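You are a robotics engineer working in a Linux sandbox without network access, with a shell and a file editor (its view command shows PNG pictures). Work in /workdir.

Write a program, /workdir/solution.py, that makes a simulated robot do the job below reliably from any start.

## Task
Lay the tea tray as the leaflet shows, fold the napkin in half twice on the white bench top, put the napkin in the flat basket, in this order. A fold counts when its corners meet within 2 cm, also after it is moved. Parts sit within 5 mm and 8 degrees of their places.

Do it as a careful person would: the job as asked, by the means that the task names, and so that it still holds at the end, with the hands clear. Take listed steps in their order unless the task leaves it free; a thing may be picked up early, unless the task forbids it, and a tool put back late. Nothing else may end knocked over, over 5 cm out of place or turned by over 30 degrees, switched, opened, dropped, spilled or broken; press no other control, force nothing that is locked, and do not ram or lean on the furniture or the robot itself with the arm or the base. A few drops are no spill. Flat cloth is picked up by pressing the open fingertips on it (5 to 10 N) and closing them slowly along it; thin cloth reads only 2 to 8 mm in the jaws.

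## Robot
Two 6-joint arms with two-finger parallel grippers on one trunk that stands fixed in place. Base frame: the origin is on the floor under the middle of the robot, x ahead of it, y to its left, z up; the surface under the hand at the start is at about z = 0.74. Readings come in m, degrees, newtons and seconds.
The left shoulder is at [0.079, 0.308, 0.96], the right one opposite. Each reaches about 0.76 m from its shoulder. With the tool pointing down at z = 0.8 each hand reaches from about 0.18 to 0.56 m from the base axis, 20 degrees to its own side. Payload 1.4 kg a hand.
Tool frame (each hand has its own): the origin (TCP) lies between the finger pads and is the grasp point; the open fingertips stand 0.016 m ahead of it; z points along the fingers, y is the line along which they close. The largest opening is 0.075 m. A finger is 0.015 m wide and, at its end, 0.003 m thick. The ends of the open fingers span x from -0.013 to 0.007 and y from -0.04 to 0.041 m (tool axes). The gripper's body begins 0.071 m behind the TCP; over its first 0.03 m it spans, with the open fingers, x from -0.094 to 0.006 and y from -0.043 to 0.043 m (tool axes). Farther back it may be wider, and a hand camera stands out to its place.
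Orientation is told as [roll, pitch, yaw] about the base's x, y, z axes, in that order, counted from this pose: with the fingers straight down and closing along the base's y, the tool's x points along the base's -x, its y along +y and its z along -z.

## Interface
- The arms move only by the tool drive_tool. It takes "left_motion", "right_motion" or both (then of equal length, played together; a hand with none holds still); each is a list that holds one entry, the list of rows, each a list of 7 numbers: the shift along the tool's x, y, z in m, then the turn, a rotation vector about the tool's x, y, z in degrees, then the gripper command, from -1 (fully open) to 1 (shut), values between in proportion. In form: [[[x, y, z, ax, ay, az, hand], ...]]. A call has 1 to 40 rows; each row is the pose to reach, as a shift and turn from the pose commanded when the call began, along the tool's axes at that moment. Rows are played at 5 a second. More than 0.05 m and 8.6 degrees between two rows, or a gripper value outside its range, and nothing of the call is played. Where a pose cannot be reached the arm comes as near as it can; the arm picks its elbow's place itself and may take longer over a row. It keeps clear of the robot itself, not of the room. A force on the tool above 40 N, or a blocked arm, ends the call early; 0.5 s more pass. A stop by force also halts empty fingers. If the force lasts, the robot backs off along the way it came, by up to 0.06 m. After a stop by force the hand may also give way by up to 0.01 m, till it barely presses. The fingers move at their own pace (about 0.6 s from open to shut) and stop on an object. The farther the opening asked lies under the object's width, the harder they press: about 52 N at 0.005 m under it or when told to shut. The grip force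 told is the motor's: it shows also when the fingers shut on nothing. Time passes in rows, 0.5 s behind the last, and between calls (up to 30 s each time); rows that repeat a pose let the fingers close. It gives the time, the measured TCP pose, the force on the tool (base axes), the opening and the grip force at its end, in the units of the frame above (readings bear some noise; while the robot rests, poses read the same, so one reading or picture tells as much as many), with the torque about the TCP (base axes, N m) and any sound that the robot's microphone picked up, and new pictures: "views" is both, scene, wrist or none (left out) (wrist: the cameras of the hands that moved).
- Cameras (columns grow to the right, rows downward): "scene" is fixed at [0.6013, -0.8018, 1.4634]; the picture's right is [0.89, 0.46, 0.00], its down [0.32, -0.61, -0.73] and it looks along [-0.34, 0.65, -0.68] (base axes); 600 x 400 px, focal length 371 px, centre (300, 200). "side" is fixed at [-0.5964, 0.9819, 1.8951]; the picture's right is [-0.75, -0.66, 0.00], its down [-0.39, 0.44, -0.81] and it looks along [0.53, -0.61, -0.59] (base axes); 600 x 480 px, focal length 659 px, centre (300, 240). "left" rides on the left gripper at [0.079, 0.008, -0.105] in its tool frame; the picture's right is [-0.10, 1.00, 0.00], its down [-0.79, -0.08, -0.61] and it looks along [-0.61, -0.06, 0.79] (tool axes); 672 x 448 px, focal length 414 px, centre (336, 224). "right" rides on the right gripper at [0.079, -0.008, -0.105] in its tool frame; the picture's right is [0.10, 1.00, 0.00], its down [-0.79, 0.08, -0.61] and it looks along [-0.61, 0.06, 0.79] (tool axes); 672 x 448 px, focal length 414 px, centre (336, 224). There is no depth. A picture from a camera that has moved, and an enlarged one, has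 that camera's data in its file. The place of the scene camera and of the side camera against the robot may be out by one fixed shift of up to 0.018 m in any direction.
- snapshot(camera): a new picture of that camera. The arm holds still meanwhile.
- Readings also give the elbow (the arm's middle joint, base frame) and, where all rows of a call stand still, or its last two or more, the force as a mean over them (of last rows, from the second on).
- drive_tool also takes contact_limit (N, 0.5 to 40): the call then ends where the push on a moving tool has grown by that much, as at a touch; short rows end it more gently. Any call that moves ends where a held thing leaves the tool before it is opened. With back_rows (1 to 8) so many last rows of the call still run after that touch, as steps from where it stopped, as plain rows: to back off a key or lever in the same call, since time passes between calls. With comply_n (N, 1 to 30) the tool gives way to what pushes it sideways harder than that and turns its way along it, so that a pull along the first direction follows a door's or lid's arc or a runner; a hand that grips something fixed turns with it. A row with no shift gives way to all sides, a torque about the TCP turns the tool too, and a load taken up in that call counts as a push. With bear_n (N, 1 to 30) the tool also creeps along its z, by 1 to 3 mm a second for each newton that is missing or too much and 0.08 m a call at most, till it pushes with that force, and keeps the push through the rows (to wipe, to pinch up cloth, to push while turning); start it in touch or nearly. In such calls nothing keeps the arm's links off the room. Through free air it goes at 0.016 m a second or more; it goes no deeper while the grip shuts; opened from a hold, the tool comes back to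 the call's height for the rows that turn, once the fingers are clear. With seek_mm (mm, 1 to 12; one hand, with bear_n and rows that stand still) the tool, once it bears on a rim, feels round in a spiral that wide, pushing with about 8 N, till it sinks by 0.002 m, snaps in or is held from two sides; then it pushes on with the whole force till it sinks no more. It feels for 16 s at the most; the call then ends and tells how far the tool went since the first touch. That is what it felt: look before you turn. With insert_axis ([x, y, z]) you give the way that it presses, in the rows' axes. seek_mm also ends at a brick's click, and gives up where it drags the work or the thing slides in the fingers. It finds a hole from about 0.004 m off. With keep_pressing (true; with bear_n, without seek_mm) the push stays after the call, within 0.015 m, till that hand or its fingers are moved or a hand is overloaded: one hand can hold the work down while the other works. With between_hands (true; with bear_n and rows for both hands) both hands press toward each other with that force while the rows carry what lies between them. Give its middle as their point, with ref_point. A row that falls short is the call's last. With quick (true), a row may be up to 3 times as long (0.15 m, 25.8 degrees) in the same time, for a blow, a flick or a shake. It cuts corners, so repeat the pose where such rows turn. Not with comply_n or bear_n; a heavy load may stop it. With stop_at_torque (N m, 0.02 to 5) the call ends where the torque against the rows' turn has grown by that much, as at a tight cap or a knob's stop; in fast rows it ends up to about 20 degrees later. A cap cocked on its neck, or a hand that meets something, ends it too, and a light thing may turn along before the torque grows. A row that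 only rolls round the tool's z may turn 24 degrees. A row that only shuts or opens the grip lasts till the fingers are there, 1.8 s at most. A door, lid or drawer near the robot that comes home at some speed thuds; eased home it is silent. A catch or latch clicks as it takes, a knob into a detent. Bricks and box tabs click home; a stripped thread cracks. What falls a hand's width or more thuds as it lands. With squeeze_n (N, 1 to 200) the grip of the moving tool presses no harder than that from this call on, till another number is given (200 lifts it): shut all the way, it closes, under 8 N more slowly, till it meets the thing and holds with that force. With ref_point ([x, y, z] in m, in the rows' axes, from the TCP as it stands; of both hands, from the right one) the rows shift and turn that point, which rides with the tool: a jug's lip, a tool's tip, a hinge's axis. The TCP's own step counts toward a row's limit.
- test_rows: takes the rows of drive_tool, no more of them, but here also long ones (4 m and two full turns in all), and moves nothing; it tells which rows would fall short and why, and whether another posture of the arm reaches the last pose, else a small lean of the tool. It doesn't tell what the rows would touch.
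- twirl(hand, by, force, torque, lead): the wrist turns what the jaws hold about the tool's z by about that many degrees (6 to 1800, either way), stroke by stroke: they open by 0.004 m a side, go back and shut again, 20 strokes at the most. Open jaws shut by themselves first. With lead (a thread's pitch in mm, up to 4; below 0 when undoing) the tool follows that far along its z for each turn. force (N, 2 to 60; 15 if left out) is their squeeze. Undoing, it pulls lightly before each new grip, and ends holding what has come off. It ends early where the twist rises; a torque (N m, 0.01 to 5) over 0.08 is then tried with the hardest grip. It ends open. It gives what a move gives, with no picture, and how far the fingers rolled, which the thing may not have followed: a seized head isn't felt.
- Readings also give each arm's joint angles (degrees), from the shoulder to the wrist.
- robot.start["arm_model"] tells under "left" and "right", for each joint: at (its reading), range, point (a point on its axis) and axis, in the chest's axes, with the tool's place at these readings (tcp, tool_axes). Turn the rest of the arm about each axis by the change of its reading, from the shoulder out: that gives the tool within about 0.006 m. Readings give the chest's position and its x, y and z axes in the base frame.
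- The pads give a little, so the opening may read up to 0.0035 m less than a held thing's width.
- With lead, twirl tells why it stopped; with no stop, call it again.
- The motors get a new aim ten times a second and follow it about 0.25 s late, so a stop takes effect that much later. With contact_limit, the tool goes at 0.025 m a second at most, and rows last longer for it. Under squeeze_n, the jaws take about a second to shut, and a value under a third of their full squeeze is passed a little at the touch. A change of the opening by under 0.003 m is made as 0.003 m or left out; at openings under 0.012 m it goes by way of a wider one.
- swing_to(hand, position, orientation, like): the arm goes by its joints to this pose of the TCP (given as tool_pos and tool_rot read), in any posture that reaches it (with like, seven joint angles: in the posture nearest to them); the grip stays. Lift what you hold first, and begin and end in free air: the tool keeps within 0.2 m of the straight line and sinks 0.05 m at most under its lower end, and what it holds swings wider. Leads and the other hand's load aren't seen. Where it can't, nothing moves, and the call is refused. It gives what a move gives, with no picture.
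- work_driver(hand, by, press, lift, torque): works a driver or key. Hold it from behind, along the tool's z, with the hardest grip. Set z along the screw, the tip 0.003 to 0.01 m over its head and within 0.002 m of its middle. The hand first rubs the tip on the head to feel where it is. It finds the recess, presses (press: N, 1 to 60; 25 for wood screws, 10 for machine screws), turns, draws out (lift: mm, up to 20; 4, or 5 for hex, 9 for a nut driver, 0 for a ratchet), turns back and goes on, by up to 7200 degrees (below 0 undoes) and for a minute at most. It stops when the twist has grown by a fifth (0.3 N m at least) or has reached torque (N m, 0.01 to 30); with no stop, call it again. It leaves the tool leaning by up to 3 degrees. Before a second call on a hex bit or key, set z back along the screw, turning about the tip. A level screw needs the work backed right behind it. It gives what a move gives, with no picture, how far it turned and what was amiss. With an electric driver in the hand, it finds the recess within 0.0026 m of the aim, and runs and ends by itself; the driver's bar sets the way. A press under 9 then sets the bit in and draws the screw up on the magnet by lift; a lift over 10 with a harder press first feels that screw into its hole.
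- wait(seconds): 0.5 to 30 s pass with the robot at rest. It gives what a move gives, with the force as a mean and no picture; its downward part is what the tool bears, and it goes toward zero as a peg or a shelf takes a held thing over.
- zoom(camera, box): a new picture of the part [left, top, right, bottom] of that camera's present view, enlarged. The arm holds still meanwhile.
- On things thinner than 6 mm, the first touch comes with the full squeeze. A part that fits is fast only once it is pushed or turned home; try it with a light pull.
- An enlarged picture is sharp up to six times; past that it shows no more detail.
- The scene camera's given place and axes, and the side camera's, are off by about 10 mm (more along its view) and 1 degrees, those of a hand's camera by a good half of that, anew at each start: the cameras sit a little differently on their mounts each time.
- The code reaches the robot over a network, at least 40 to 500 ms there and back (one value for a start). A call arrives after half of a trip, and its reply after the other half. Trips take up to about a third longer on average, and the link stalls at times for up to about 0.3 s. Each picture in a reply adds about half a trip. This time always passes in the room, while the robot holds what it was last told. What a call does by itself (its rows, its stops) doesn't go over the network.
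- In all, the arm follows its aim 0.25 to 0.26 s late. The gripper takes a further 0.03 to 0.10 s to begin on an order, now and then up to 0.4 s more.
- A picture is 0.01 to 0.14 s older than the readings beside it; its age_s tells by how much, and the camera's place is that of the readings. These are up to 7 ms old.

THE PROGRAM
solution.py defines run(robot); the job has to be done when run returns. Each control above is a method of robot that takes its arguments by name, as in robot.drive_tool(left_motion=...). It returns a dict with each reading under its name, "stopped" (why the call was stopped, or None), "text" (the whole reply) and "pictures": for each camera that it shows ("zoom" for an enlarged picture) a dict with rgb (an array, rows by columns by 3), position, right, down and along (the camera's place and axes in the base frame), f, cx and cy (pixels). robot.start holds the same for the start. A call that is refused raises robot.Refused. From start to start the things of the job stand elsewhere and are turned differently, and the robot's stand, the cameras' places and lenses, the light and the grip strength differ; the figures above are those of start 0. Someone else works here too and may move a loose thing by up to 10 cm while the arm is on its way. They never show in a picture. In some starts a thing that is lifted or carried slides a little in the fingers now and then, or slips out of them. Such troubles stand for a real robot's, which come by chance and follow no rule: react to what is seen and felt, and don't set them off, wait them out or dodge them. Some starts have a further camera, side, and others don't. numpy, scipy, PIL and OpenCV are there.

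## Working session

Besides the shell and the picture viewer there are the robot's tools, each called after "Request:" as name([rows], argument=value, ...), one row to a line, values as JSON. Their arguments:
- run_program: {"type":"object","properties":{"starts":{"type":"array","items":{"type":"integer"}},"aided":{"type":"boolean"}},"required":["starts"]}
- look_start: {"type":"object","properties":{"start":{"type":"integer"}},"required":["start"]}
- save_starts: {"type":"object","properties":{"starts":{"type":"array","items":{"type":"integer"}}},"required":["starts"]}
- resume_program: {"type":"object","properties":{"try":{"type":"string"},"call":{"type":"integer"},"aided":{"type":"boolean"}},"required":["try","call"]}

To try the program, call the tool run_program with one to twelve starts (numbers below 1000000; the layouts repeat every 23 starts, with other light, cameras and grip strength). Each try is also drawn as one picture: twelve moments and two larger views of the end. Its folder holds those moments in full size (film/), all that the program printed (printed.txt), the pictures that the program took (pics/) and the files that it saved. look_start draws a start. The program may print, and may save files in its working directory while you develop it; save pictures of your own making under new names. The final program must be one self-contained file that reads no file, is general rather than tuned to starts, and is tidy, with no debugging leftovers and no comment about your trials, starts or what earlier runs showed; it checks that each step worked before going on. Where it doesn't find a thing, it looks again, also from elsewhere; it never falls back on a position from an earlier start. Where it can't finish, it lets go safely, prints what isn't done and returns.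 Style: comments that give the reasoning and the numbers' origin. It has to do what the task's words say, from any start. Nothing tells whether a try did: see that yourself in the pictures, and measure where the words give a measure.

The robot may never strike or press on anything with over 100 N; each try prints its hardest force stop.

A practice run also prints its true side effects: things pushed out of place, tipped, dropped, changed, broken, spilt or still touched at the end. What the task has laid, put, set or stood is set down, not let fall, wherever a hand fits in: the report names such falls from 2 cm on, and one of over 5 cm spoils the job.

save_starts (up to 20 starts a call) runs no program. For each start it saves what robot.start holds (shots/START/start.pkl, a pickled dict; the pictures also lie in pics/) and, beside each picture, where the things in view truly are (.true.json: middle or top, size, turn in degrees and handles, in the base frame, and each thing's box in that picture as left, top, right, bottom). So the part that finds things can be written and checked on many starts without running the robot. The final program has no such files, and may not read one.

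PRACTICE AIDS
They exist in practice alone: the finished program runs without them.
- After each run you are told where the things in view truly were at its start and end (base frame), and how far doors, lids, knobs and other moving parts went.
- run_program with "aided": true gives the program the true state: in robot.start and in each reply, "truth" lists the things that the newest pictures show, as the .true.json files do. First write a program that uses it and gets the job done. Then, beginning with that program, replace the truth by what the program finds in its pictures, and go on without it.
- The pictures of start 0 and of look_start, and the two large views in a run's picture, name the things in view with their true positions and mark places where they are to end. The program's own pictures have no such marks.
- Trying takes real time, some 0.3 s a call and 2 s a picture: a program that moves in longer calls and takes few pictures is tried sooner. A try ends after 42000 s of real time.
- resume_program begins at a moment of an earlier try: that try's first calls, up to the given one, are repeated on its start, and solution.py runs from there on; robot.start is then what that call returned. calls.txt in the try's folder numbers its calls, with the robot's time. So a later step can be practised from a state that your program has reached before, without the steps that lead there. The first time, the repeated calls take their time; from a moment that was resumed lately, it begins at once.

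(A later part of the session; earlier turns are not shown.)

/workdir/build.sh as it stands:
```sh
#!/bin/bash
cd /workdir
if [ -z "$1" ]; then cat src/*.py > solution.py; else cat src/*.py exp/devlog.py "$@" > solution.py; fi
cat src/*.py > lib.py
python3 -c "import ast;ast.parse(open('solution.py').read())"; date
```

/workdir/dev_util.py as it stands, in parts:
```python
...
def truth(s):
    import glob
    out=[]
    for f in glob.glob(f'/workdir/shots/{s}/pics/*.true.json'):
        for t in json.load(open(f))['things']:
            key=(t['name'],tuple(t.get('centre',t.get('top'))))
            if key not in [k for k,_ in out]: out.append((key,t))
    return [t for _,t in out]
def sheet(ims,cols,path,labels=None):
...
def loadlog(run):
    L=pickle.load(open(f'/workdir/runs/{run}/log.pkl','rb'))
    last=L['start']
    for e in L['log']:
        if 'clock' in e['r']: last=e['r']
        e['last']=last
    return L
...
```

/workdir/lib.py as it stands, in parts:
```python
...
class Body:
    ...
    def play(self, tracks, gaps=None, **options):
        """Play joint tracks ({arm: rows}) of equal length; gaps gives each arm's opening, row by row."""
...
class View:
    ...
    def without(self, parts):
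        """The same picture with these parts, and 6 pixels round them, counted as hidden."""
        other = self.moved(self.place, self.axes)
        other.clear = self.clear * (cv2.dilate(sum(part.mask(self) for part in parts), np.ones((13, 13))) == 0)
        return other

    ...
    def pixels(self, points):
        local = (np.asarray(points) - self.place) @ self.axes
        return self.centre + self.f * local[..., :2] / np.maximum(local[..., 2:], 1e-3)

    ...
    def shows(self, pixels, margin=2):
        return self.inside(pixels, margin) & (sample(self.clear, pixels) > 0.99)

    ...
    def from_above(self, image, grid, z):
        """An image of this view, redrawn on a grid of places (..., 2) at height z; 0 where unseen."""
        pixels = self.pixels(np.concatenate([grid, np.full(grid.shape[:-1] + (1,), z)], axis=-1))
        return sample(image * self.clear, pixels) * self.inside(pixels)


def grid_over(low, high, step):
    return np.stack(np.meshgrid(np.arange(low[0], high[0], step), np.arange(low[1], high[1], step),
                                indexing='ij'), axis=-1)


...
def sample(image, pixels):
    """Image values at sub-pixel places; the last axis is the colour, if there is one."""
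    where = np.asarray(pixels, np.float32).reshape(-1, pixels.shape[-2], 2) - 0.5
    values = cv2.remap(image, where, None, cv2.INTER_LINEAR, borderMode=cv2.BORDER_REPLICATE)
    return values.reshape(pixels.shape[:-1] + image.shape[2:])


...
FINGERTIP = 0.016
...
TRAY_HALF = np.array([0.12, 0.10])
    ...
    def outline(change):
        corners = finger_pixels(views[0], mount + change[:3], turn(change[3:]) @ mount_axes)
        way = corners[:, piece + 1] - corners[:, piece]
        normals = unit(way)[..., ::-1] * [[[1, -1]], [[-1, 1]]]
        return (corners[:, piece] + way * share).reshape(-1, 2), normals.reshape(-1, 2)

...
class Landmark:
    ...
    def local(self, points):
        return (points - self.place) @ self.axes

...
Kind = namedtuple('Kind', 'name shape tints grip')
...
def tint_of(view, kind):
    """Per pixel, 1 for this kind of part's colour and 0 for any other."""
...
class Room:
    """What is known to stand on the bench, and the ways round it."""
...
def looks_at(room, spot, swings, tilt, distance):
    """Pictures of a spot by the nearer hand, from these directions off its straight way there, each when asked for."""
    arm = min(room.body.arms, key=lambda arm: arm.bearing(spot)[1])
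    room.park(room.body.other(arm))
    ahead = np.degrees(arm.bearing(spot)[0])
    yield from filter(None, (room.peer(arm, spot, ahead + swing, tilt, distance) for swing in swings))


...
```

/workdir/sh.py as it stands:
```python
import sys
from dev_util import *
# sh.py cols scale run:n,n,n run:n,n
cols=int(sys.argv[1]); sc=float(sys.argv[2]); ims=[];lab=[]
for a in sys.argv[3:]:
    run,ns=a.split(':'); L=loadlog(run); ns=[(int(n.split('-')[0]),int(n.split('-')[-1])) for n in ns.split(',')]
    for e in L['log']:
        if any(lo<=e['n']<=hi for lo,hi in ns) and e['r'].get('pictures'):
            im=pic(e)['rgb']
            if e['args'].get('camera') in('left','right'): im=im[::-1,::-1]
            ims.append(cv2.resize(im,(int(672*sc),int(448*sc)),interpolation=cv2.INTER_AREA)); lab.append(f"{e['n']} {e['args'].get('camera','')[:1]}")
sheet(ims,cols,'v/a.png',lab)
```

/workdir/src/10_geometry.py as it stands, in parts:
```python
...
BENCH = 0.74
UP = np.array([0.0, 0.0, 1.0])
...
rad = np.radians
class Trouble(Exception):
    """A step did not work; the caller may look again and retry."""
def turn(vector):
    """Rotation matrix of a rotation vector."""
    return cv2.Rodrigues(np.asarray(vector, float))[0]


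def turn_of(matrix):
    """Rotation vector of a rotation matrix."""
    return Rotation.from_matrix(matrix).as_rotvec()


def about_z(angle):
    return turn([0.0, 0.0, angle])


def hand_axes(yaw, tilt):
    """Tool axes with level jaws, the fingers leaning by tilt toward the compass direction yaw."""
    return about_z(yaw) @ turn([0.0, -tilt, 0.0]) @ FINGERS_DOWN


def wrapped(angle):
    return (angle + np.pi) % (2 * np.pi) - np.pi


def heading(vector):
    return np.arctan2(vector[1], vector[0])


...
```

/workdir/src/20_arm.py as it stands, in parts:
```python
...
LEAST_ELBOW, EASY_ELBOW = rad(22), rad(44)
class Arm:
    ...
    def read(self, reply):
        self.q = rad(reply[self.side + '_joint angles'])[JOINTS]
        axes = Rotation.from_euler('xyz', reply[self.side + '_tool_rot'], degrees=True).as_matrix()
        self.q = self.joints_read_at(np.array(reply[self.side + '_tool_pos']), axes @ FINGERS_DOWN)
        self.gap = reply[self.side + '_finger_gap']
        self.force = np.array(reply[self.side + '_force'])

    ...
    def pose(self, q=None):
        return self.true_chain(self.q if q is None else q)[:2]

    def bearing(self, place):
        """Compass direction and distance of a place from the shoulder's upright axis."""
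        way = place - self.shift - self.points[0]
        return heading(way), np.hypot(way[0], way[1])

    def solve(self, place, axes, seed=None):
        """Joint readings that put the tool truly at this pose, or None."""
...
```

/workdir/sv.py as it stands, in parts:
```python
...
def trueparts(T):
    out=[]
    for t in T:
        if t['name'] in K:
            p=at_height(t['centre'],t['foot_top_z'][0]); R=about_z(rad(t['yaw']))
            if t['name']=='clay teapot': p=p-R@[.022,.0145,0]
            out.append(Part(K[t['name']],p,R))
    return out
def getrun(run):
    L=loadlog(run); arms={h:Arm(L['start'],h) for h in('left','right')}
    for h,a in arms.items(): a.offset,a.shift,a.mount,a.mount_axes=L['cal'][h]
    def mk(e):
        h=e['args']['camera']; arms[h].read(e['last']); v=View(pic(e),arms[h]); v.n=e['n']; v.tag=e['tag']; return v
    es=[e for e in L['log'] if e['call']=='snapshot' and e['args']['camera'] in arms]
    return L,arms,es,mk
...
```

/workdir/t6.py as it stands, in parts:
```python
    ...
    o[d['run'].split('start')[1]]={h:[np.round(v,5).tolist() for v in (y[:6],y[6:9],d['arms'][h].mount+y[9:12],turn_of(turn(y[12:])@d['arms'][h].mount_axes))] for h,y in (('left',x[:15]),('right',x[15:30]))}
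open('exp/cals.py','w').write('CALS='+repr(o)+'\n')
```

View /workdir/start0/pics/000_right.png

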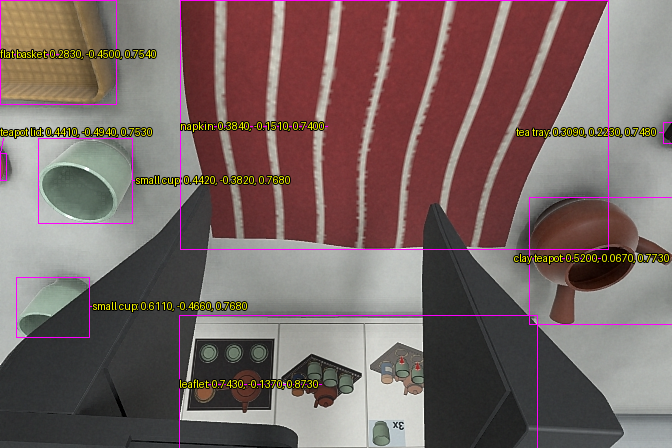

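```bash
cd /workdir && cat runs/010_start3/printed.txt | head -20; python3 - <<'EOF'
from dev_util import *
L=loadlog('010_start3')
print([(e['n'],e['tag']) for e in L['log'] if e['r'].get('pictures')])
EOF
cat exp/d.py; cat runs/009_start3/printed.txt | head -20
```

```text
V15,30,3,1 press [3.1 1.9 0.9] [-2.79, -0.81, 5.39] shut [ 3.6 15.5  0.9] True 0.0019 lifted 0.0019 moved [[-6, -10], [10, -10], [-25, -13], [-6, -13]]
V25,40,3,1 press [5.6 1.9 1.7] [-1.67, -0.81, 2.78] shut [ 5.9 16.7  1. ] True 0.0011 lifted 0.0011 moved [[0, -1], [3, -3], [-26, -2], [-1, -7]]
V15,30,0,1 press [-0.6 -1.1  1.1] [-0.27, 0.38, 6.42] shut [-0.5  9.2  1.2] True 0.0 lifted 0.0 moved [[0, -6], [-1, -4], [5, -2], [-2, -1]]
V35,50,2,1 press [-0.6  0.2  0.7] [-2.41, -0.2, 5.21] shut [ 0.2 23.3  0.9] True 0.0019 lifted 0.0019 moved [[1, -6], [32, -7], [-15, 0], [3, -8]]
V10,25,4,1 press [-0.4  0.2 28.7] [1.72, 1.07, 19.21] shut [-0.7  1.  27.7] True 0.0 lifted 0.0 moved [[0, 0], [0, 0], [-2, 1], [0, 0]]
V20,30,3,-1 press [-1.3 -0.2  0.7] [-0.33, -1.37, 6.54] shut [ 0.2 -4.2  0.6] True 0.003 lifted 0.0015 moved [[-3, -12], [-17, -11], [1, -9], [-3, -8]]
[(5, 'look'), (11, 'V15,30,3,1'), (13, 'V15,30,3,1'), (19, 'look'), (26, 'V25,40,3,1'), (28, 'V25,40,3,1'), (34, 'look'), (39, 'V15,30,0,1'), (41, 'V15,30,0,1'), (47, 'look'), (53, 'V35,50,2,1'), (55, 'V35,50,2,1'), (61, 'look'), (68, 'V10,25,4,1'), (70, 'V10,25,4,1'), (76, 'look'), (81, 'V20,30,3,-1'), (83, 'V20,30,3,-1')]
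def run(robot):
    x=X(robot); B,L,R=x.B,x.L,x.R; robot=x.robot
    try:
        x.calibrate(extra=True)
        C=x.napkin('start')
        c=min(C,key=lambda c:c[0]+c[1])   # near right corner
        far=max(C,key=lambda c:c[0]-c[1])
        x.go(L,[.36,.12,.93],hand_axes(rad(-100),rad(35)))
        for name,c0,inset,gap,yaw in (('A',c,(.012,.022),.03,0),('B',far,(-.012,.004),.04,0),('C',(c+far)/2,(0,.03),.02,0)):
            p=at_height(c0+[*inset,0],.742+FINGERTIP); Rr=hand_axes(rad(yaw),rad(15 if name=='B' else 0))
            x.go(R,p+.05*UP,Rr,gap); B.settle([R]); x.line(R,p+.004*UP,Rr,.015)
            robot.tag=name; B.look(R)
            B.play({R:[R.goal]*8},bear_n=7); print(name,'pressed',R.pose()[0].round(4),R.force,robot.extra()[:3])
            g=np.r_[np.arange(gap-.004,0,-.004),0,0,0]
            B.play({R:[R.goal]*len(g)},{R:g},bear_n=7); print(name,'shut',R.pose()[0].round(4),R.gap,R.force,robot.extra()[:3])
            B.look(R); x.shot(name,p,30); B.lose_aim(R)
            x.line(R,p+.06*UP,Rr,.015); B.look(R); x.shot(name,p+.03*UP,30); print(name,'lifted',R.pose()[0].round(4),R.gap); B.renew_aim(R); x.napkin(name)
            x.line(R,p+.006*UP,Rr,.015); B.play({R:[R.goal]*3},{R:gap}); x.line(R,p+.10*UP,Rr,.02);  B.look(R); x.shot(name,p,30); B.renew_aim(R); x.napkin(name+' released')
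    finally: robot.save()
/workdir/runs/009_start3
left CAL [[-1e-05, -0.00459, -0.00168, 0.01003, -0.02028, -0.00588], [0.00194, 0.00312, -0.00399], [0.08384, 0.00927, -0.1067], [-0.50049, -0.54453, 1.60695]] [0.3 0.8 0.8 0.9]
right CAL [[-0.00367, 0.0028, 0.00045, -0.04888, 0.01358, -0.02339], [-0.01618, 0.00434, -0.00062], [0.08125, -0.00876, -0.10584], [-0.53076, -0.47506, 1.41354]] [0.6 0.8 0.8]
start {'centre': [0.384, -0.051, 0.74], 'top_z': 0.742, 'own_corners': [[0.229, 0.108, 0.742], [0.226, -0.195, 0.741], [0.53, -0.203, 0.741], [0.532, 0.099, 0.741]], 'lies_open': 1.0}
A pressed [ 0.2389 -0.172   0.7538] [-2.1 -1.1  8.6] []
A shut [ 0.2391 -0.1732  0.7539] 0.0251 [-0.4 -1.  11.3] ["right hand out of reach, approached as far as the arm can: row 1 (row 1: the arm would meet the robot's body; short by 0.0 m and 0.0 degrees)"]
A lifted [ 0.2348 -0.1741  0.8091] 0.0
A {'centre': [0.383, -0.051, 0.74], 'top_z': 0.743, 'own_corners': [[0.228, 0.107, 0.742], [0.228, -0.186, 0.742], [0.527, -0.204, 0.741], [0.532, 0.098, 0.741]], 'lies_open': 1.0}
A released {'centre': [0.383, -0.051, 0.74], 'top_z': 0.743, 'own_corners': [[0.228, 0.107, 0.742], [0.228, -0.186, 0.742], [0.527, -0.204, 0.741], [0.532, 0.098, 0.741]], 'lies_open': 1.0}
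B pressed [ 0.522  -0.198   0.7531] [-6.8 -0.8  5.9] []
B shut [ 0.5381 -0.1929  0.7529] 0.0015 [-4.3 -0.5  9.7] []
B lifted [ 0.5059 -0.2016  0.7879] 0.0015
B {'centre': [0.395, -0.069, 0.743], 'top_z': 0.786, 'own_corners': [[0.245, 0.092, 0.742], [0.243, -0.205, 0.742], [0.505, -0.202, 0.783], [0.549, 0.072, 0.741]], 'lies_open': 1.0}
B released {'centre': [0.396, -0.069, 0.741], 'top_z': 0.749, 'own_corners': [[0.245, 0.092, 0.742], [0.243, -0.205, 0.742], [0.528, -0.221, 0.741], [0.549, 0.074, 0.741]], 'lies_open': 1.0}
C pressed [ 0.3772 -0.1703  0.7529] [0.4 0.7 7.5] []
C shut [ 0.377  -0.1714  0.7527] 0.0 [-0.2  1.   9.1] []
C lifted [ 0.3722 -0.1719  0.7977] 0.0
C {'centre': [0.396, -0.069, 0.74], 'top_z': 0.744, 'own_corners': [[0.245, 0.093, 0.742], [0.243, -0.204, 0.742], [0.529, -0.221, 0.741], [0.549, 0.075, 0.741]], 'lies_open': 1.0}
C released {'centre': [0.396, -0.069, 0.74], 'top_z': 0.744, 'own_corners': [[0.245, 0.093, 0.742], [0.243, -0.204, 0.742], [0.529, -0.221, 0.741], [0.549, 0.075, 0.741]], 'lies_open': 1.0}
```

```bash
cd /workdir && python3 sh.py 3 0.66 010_start3:5,11,13,19,26,28,34,53,55
```

```text
(no output)
```

View /workdir/v/a.png

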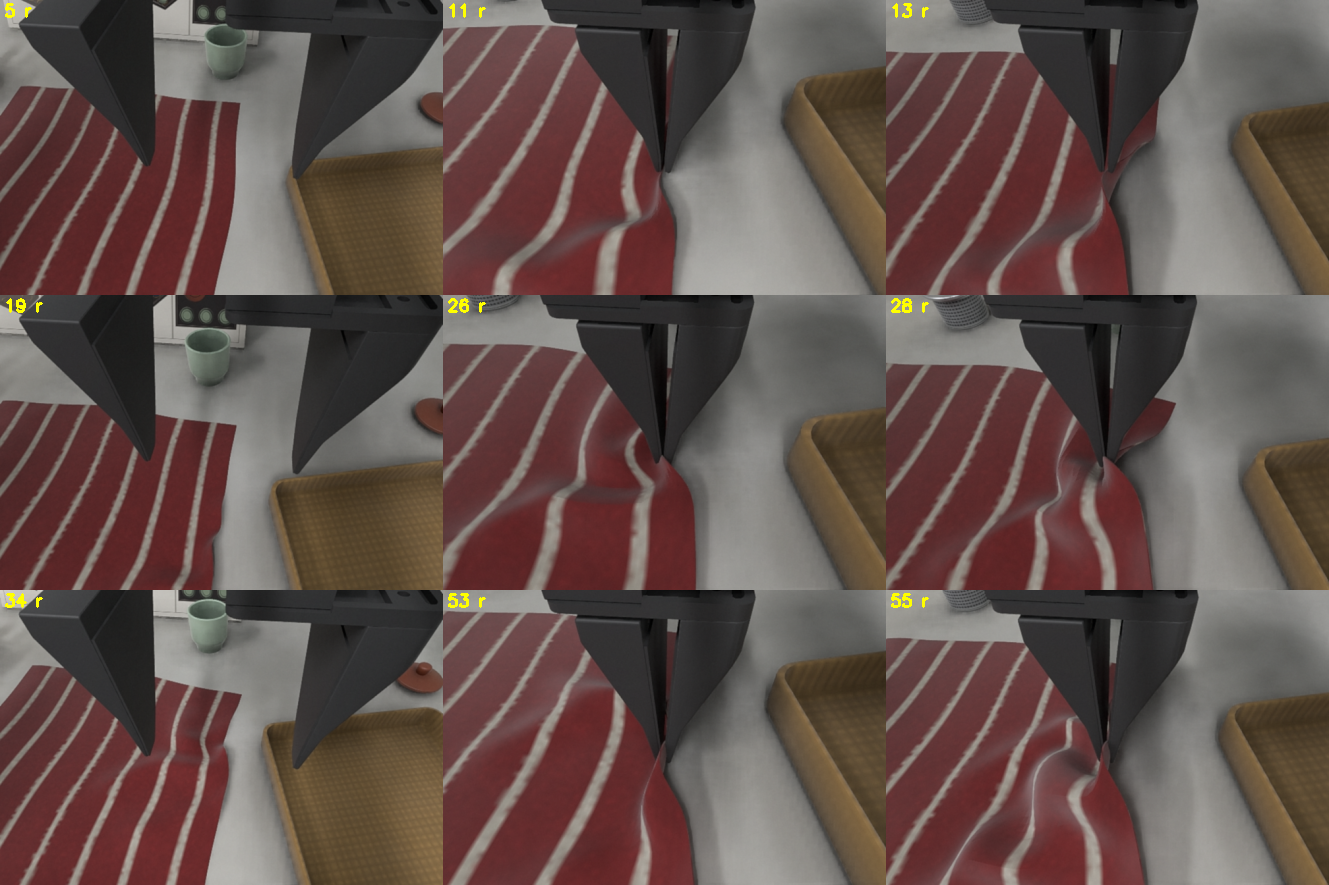

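```bash
cd /workdir && cat > t29.py <<'EOF'
from sv import *
ims=[]
for r in ['014_start%d'%n for n in (100,101,102,103,104,106,107,108,109,111,112)]+['012_start%d'%n for n in (0,2,6,18,21)]:
    L,arms,es,mk=getrun(r); T={t['name']:t for t in L['start'].get('truth',[])} or {t['name']:t for t in truth(int(r.split('start')[1])%23)}
    if 'napkin' not in T: T={t['name']:t for t in truth(int(r.split('start')[1])%23)}
    c=np.array(T['napkin']['centre']); g=grid_over(c[:2]-.12,c[:2]+.12,.003); out=[]
    for e in es:
        if e['tag']!='survey': break
        v=mk(e); px=v.pixels(np.insert(g,2,.742,axis=-1)); ok=v.shows(px)
        col=cv2.GaussianBlur(v.colour,(0,0),.8)
        if ok.sum()>1000:
            cc=sample(col,px)[ok]; sh=-np.diff(cc,axis=1)/cc.max(1,keepdims=True); m=sh[:,0]>.25
            out.append(np.r_[np.percentile(sh[m,0],[10,50,90]),np.percentile(sh[m,1],[2,50,98]),np.median(cc[m].max(1)),m.mean()])
    print(r,len(out),np.min(out,0).round(2),np.max(out,0).round(2))
EOF
python3 t29.py
```

```text
014_start100 8 [ 0.28  0.31  0.36 -0.04 -0.03 -0.01  0.5   0.67] [ 0.43  0.5   0.55 -0.02 -0.02  0.01  0.71  0.82]
014_start101 18 [ 0.26  0.29  0.32 -0.04 -0.03 -0.01  0.62  0.56] [ 0.45  0.55  0.57 -0.03 -0.02  0.01  0.88  0.84]
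014_start102 12 [ 0.26  0.29  0.32 -0.04 -0.03 -0.01  0.55  0.53] [ 0.44  0.52  0.56 -0.03 -0.02  0.01  0.69  0.84]
014_start103 15 [ 0.28  0.32  0.36 -0.03 -0.02 -0.    0.54  0.68] [ 0.44  0.52  0.56 -0.02 -0.01  0.02  0.7   0.83]
014_start104 12 [ 0.28  0.32  0.35 -0.04 -0.03 -0.    0.61  0.65] [ 0.47  0.56  0.58 -0.03 -0.01  0.02  0.77  0.84]
014_start106 14 [ 0.28  0.32  0.38 -0.04 -0.03 -0.01  0.49  0.66] [ 0.47  0.55  0.58 -0.03 -0.01  0.02  0.71  0.87]
014_start107 12 [ 0.29  0.33  0.36 -0.03 -0.02 -0.01  0.52  0.65] [ 0.43  0.5   0.56 -0.03 -0.02  0.01  0.66  0.82]
014_start108 13 [ 0.27  0.31  0.36 -0.03 -0.02 -0.    0.5   0.62] [ 0.43  0.54  0.57 -0.02 -0.01  0.03  0.78  0.81]
014_start109 11 [ 0.28  0.33  0.36 -0.04 -0.03 -0.01  0.57  0.67] [ 0.44  0.55  0.57 -0.03 -0.02  0.01  0.84  0.81]
014_start111 14 [ 0.27  0.31  0.34 -0.03 -0.03 -0.    0.53  0.64] [ 0.45  0.52  0.56 -0.02 -0.02  0.02  0.79  0.83]
014_start112 17 [ 0.27  0.31  0.35 -0.04 -0.02 -0.    0.55  0.65] [ 0.44  0.53  0.56 -0.03 -0.01  0.02  0.85  0.83]Traceback (most recent call last):
  File "/workdir/t29.py", line 14, in <module>
    print(r,len(out),np.min(out,0).round(2),np.max(out,0).round(2))
                     ~~~~~~^^^^^^^
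    return _wrapreduction(a, np.minimum, 'min', axis, None, out,
                          keepdims=keepdims, initial=initial, where=where)
    return ufunc.reduce(obj, axis, dtype, out, **passkwargs)
           ~~~~~~~~~~~~^^^^^^^^^^^^^^^^^^^^^^^^^^^^^^^^^^^^^
ValueError: zero-size array to reduction operation minimum which has no identity
```

```bash
cd /workdir && cat > src/80_napkin.py <<'EOF'
# ---------------------------------------------------------------- the napkin

NAPKIN = Kind('napkin', None, [((0.14, 0.8), (-0.1, 0.035))], None)
NAPKIN_SIDE = 0.304
LAYER = 0.002
CLOTH_STEP = 0.002
CLOTH_GRID = grid_over([0.13, -0.62], [0.76, 0.42], CLOTH_STEP)


class Cloth:
    """The napkin's outline as seen from above, pieced together from pictures."""

    def __init__(self, room, views, level=BENCH + LAYER):
        views = [view.without(room.parts) for view in views]
        red = np.max([view.from_above(tint_of(view, NAPKIN), CLOTH_GRID, level) for view in views], axis=0)
        self.seen = np.max([view.from_above(view.clear, CLOTH_GRID, level) for view in views], axis=0) > 0.9
        # Closing by 14 mm takes out the white stripes.
        self.mask = cv2.morphologyEx((red > 0.5).astype(np.uint8), cv2.MORPH_CLOSE, np.ones((7, 7)))
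        contour = max(cv2.findContours(self.mask, cv2.RETR_EXTERNAL, cv2.CHAIN_APPROX_NONE)[0], key=len, default=())
        if len(contour) < 60:
            raise Trouble('the napkin is not to be seen')
        columns, rows = contour[:, 0].T
        self.outline = np.insert(CLOTH_GRID[rows, columns], 2, BENCH, axis=1)
        self.sure = cv2.erode(self.seen.astype(np.uint8), np.ones((9, 9)))[rows, columns] > 0
        (x, y), _, degrees = cv2.minAreaRect(self.outline[:, :2].astype(np.float32))
        self.middle, self.axes = np.array([x, y, BENCH]), about_z(rad((degrees + 45) % 90 - 45))
        self.size = np.ptp(self.outline @ self.axes, axis=0)[:2]

    def farthest(self, direction):
        return self.outline[(self.outline @ direction).argmax()]

    def hem(self, point, outward):
        """Where the line through a point leaves the outline in this direction."""
        near = self.outline[abs((self.outline - point) @ np.cross(UP, outward)) < 0.007]
        reach = (near - point) @ outward
        return point + np.median(reach[reach > reach.max() - 0.008]) * outward

    def middle_of_side(self, outward):
        along = np.cross(UP, outward)
        return self.hem((self.farthest(outward + along) + self.farthest(outward - along)) / 2, outward)


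def find_napkin(room, spot, level=BENCH + LAYER):
    """Look at the napkin, which lay about this spot, till all of its outline has been seen."""
    views = []
    for swing in (35, -20, 60, 0, -50, 30):
        arm = min(room.body.arms, key=lambda arm: arm.bearing(spot)[1])
        views += islice(looks_at(room, spot, [swing * -arm.sign], 0, 0.38), 1)
        with suppress(Trouble):
            cloth = Cloth(room, views, level) if views else None
            if cloth and cloth.sure.mean() > 0.97:
                return cloth
            spot = cloth.outline[~cloth.sure].mean(axis=0) if cloth else spot
    raise Trouble('the napkin is not to be seen whole')


Pinch = namedtuple('Pinch', 'arm inward yaw roll')


def pinch_for(arm, hem, inward, roll):
    yaw = min((heading(inward) + side for side in (np.pi / 2, -np.pi / 2)),
              key=lambda yaw: abs(wrapped(yaw - arm.bearing(hem)[0])))
    return Pinch(arm, inward, yaw, roll)


def pinch_pose(pinch, tips, tilt):
    """The tool pose that has the middle of the fingertips at a point; the outer finger is the lower."""
    axes = turn(pinch.roll * np.cross(pinch.inward, UP)) @ hand_axes(pinch.yaw, tilt)
    return tips - FINGERTIP * axes[:, 2], axes


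def least_tilt(pinch, points):
    for tilt in rad(np.arange(0, 45, 5)):
        postures = [pinch.arm.solve(*pinch_pose(pinch, tips, tilt)) for tips in points]
        if all(q is not None and q[2] > EASY_ELBOW for q in postures):
            return tilt
    raise Trouble(f'the {pinch.arm.side} hand does not reach the napkin there')


def move_together(room, poses, step=0.015, gaps=None, count=None, **options):
    """Move hands to their poses ({arm: (place, axes)}) in straight lines and in the same time."""
    starts = {arm: arm.pose(arm.goal) for arm in poses}
    swings = {arm: turn_of(poses[arm][1] @ starts[arm][1].T) for arm in poses}
    count = count or 1 + int(max(max(np.linalg.norm(poses[arm][0] - starts[arm][0]) / step,
                                     np.linalg.norm(swings[arm]) / rad(6)) for arm in poses))
    tracks = {arm: [arm.goal] for arm in poses}
    for (arm, (place, _)), t in product(poses.items(), np.arange(1, count + 1) / count):
        p, axes = starts[arm]
        tracks[arm].append(arm.solve(p + t * (place - p), turn(t * swings[arm]) @ axes, tracks[arm][-1]))
        if tracks[arm][-1] is None:
            raise Trouble(f'the {arm.side} arm does not reach that far')
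    return room.body.play({arm: track[1:] for arm, track in tracks.items()}, gaps, **options)
EOF
cat > t30.py <<'EOF'
from sv import *
ims=[]
for r in ['014_start%d'%n for n in (100,101,102,103,104,106,107,108,109,111,112)]:
    L,arms,es,mk=getrun(r); TT=truth(int(r.split('start')[1])%23); T={t['name']:t for t in TT}
    room=Room(None); room.parts=trueparts(TT); t0=time.time()
    vs=[mk(e) for e in es if e['tag']=='survey']; c=Cloth(room,vs); C=np.array(T['napkin']['own_corners'])
    got=np.array([c.farthest(c.axes@[a,b,0]) for a,b in ((-1,1),(-1,-1),(1,-1),(1,1))])
    print(r,len(vs),c.sure.mean().round(2),c.size,((got-C)[:,:2]*1e3).round().astype(int).tolist(),round(time.time()-t0,1))
    ims.append((np.dstack([c.mask*200,c.seen*90,c.seen*90])).astype(np.uint8)[::-1,::-1])
sheet(ims[:6],3,'v/a.png')
EOF
./build.sh; python3 t30.py
```

```text
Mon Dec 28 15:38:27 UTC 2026
014_start100 25 1.0 [0.322 0.311] [[5, -2], [0, -3], [2, -3], [2, -3]] 1.4
014_start101 37 1.0 [0.325 0.577] [[-13, 244], [2, -5], [0, -1], [-76, 265]] 1.9
014_start102 25 1.0 [0.319 0.312] [[3, 2], [-2, 1], [2, 1], [4, -3]] 1.3
014_start103 37 1.0 [0.314 0.33 ] [[-1, 0], [4, -11], [-6, -9], [0, 7]] 2.0
014_start104 25 1.0 [0.318 0.314] [[2, -6], [3, -4], [-5, 0], [1, 4]] 1.7
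014_start106 25 1.0 [0.319 0.6  ] [[29, 281], [0, -3], [5, 4], [-72, 274]] 1.4
014_start107 25 0.96 [0.319 0.317] [[1, 0], [-8, 0], [0, -6], [5, -5]] 1.7
014_start108 25 1.0 [0.343 0.599] [[-9, 266], [0, -5], [-2, -1], [-120, 267]] 1.3
014_start109 25 1.0 [0.316 0.602] [[9, 281], [8, -11], [-10, -5], [-90, 279]] 1.3
014_start111 25 1.0 [0.324 0.314] [[-2, 3], [-2, -2], [-1, -7], [1, -1]] 1.3
014_start112 25 0.97 [0.397 0.606] [[-63, 274], [-4, -1], [0, 5], [-163, 262]] 1.3
```

View /workdir/v/a.png

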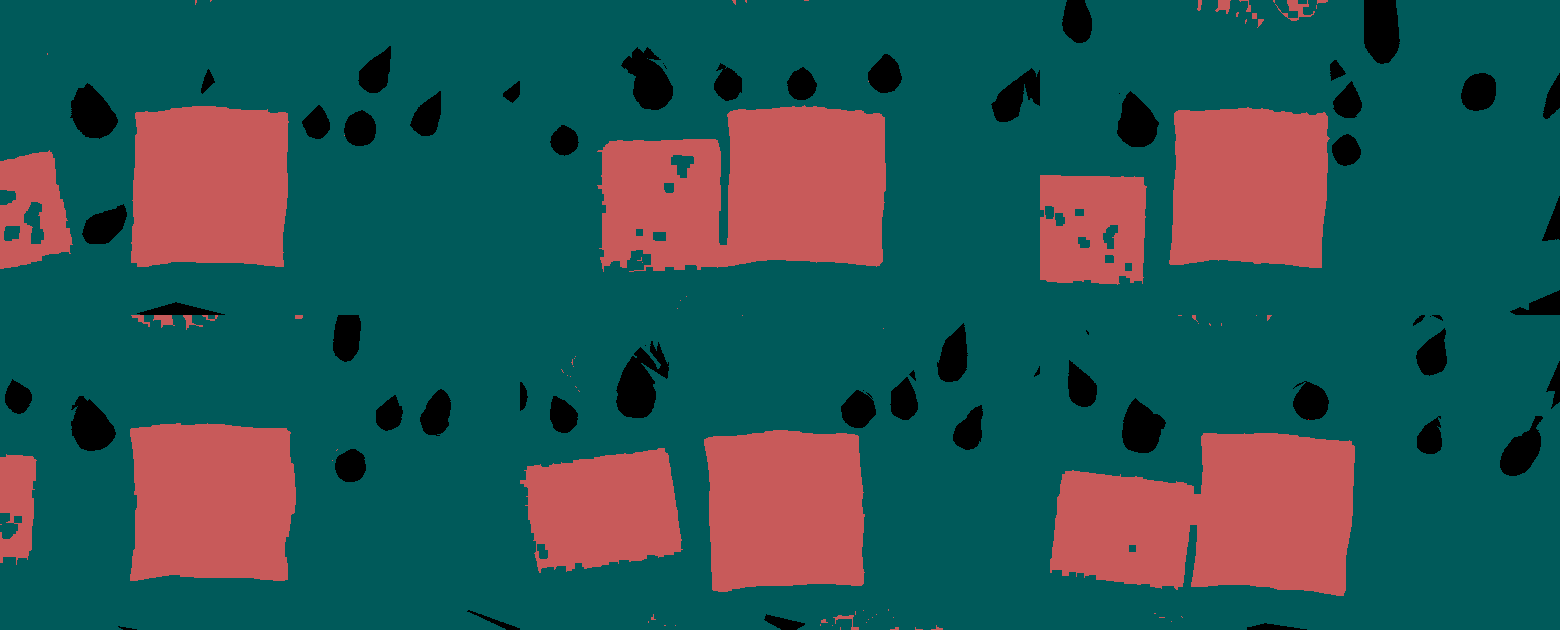

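```bash
cd /workdir && python3 - <<'EOF'
s=open('src/80_napkin.py').read()
a=s.index("        red = np.max([view.from_above(tint_of"); b=s.index("        # Closing by 14")
s=s[:a]+'''        red = sum(view.from_above(tint_of(view, NAPKIN), CLOTH_GRID, level) for view in views)
        shown = sum(view.from_above(view.clear, CLOTH_GRID, level) for view in views)
        # The tray's wood is reddish too.
        off_tray = (abs(room.tray.local(np.insert(CLOTH_GRID, 2, BENCH, axis=-1))[..., :2]) > TRAY_HALF + 0.008).any(axis=-1)
        self.seen, red = shown > 0.9, red * off_tray / np.maximum(shown, 0.9)
'''+s[b:]
open('src/80_napkin.py','w').write(s)
EOF
sed -i "s/room.parts=trueparts(TT);/room.parts=trueparts(TT); room.tray=Tray(*L['marks'][0]);/" t30.py; ./build.sh; python3 t30.py
python3 - <<'EOF'
from dev_util import *
C={}
for n in (100,101,102,103,104,106,107,108,109,111,112,0,2,6,18,21,11,14,15,19,20,8):
    L=loadlog('%s_start%d'%('014' if n>=100 else '012',n))
    if 'marks' in L and L['marks'][1]:
        C[str(n)]=dict({h:[np.round(x,6).tolist() for x in (c[0],c[1],c[2],cv2.Rodrigues(c[3])[0].ravel())] for h,c in L['cal'].items()},marks=np.round(L['marks'],5).tolist())
print(list(C))
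open('exp/cals.py','w').write('CALS='+repr(C)+'\n')
EOF
```

```text
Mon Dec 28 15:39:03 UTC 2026
014_start100 25 1.0 [0.305 0.309] [[7, -6], [2, -3], [-6, 3], [0, -3]] 1.8
014_start101 37 1.0 [0.309 0.306] [[3, -8], [4, -1], [-6, 1], [0, -3]] 3.3
014_start102 25 1.0 [0.313 0.304] [[3, -4], [-2, 5], [-8, -1], [0, -3]] 2.1
014_start103 37 1.0 [0.307 0.304] [[3, -8], [2, -3], [-4, 1], [-4, -3]] 4.3
014_start104 25 1.0 [0.312 0.304] [[2, -10], [1, 0], [-7, 2], [-1, -2]] 2.6
014_start106 25 1.0 [0.314 0.308] [[3, -3], [2, 1], [-5, 2], [0, -2]] 2.1
014_start107 25 0.96 [0.313 0.306] [[5, -2], [-4, 0], [-12, 0], [-1, -5]] 2.2
014_start108 25 1.0 [0.312 0.307] [[1, 0], [-2, 5], [-10, 1], [-2, -3]] 1.7
014_start109 25 1.0 [0.307 0.306] [[3, -7], [2, -1], [-10, -1], [0, -3]] 3.2
014_start111 25 1.0 [0.313 0.307] [[4, -3], [-2, 2], [-11, 1], [1, -7]] 1.7
014_start112 25 0.96 [0.311 0.306] [[1, -4], [0, -1], [-4, 5], [3, -4]] 1.5
['100', '101', '102', '103', '104', '106', '107', '108', '109', '111', '112', '0', '2', '6', '18', '21', '11', '14', '15', '19', '20', '8']
```

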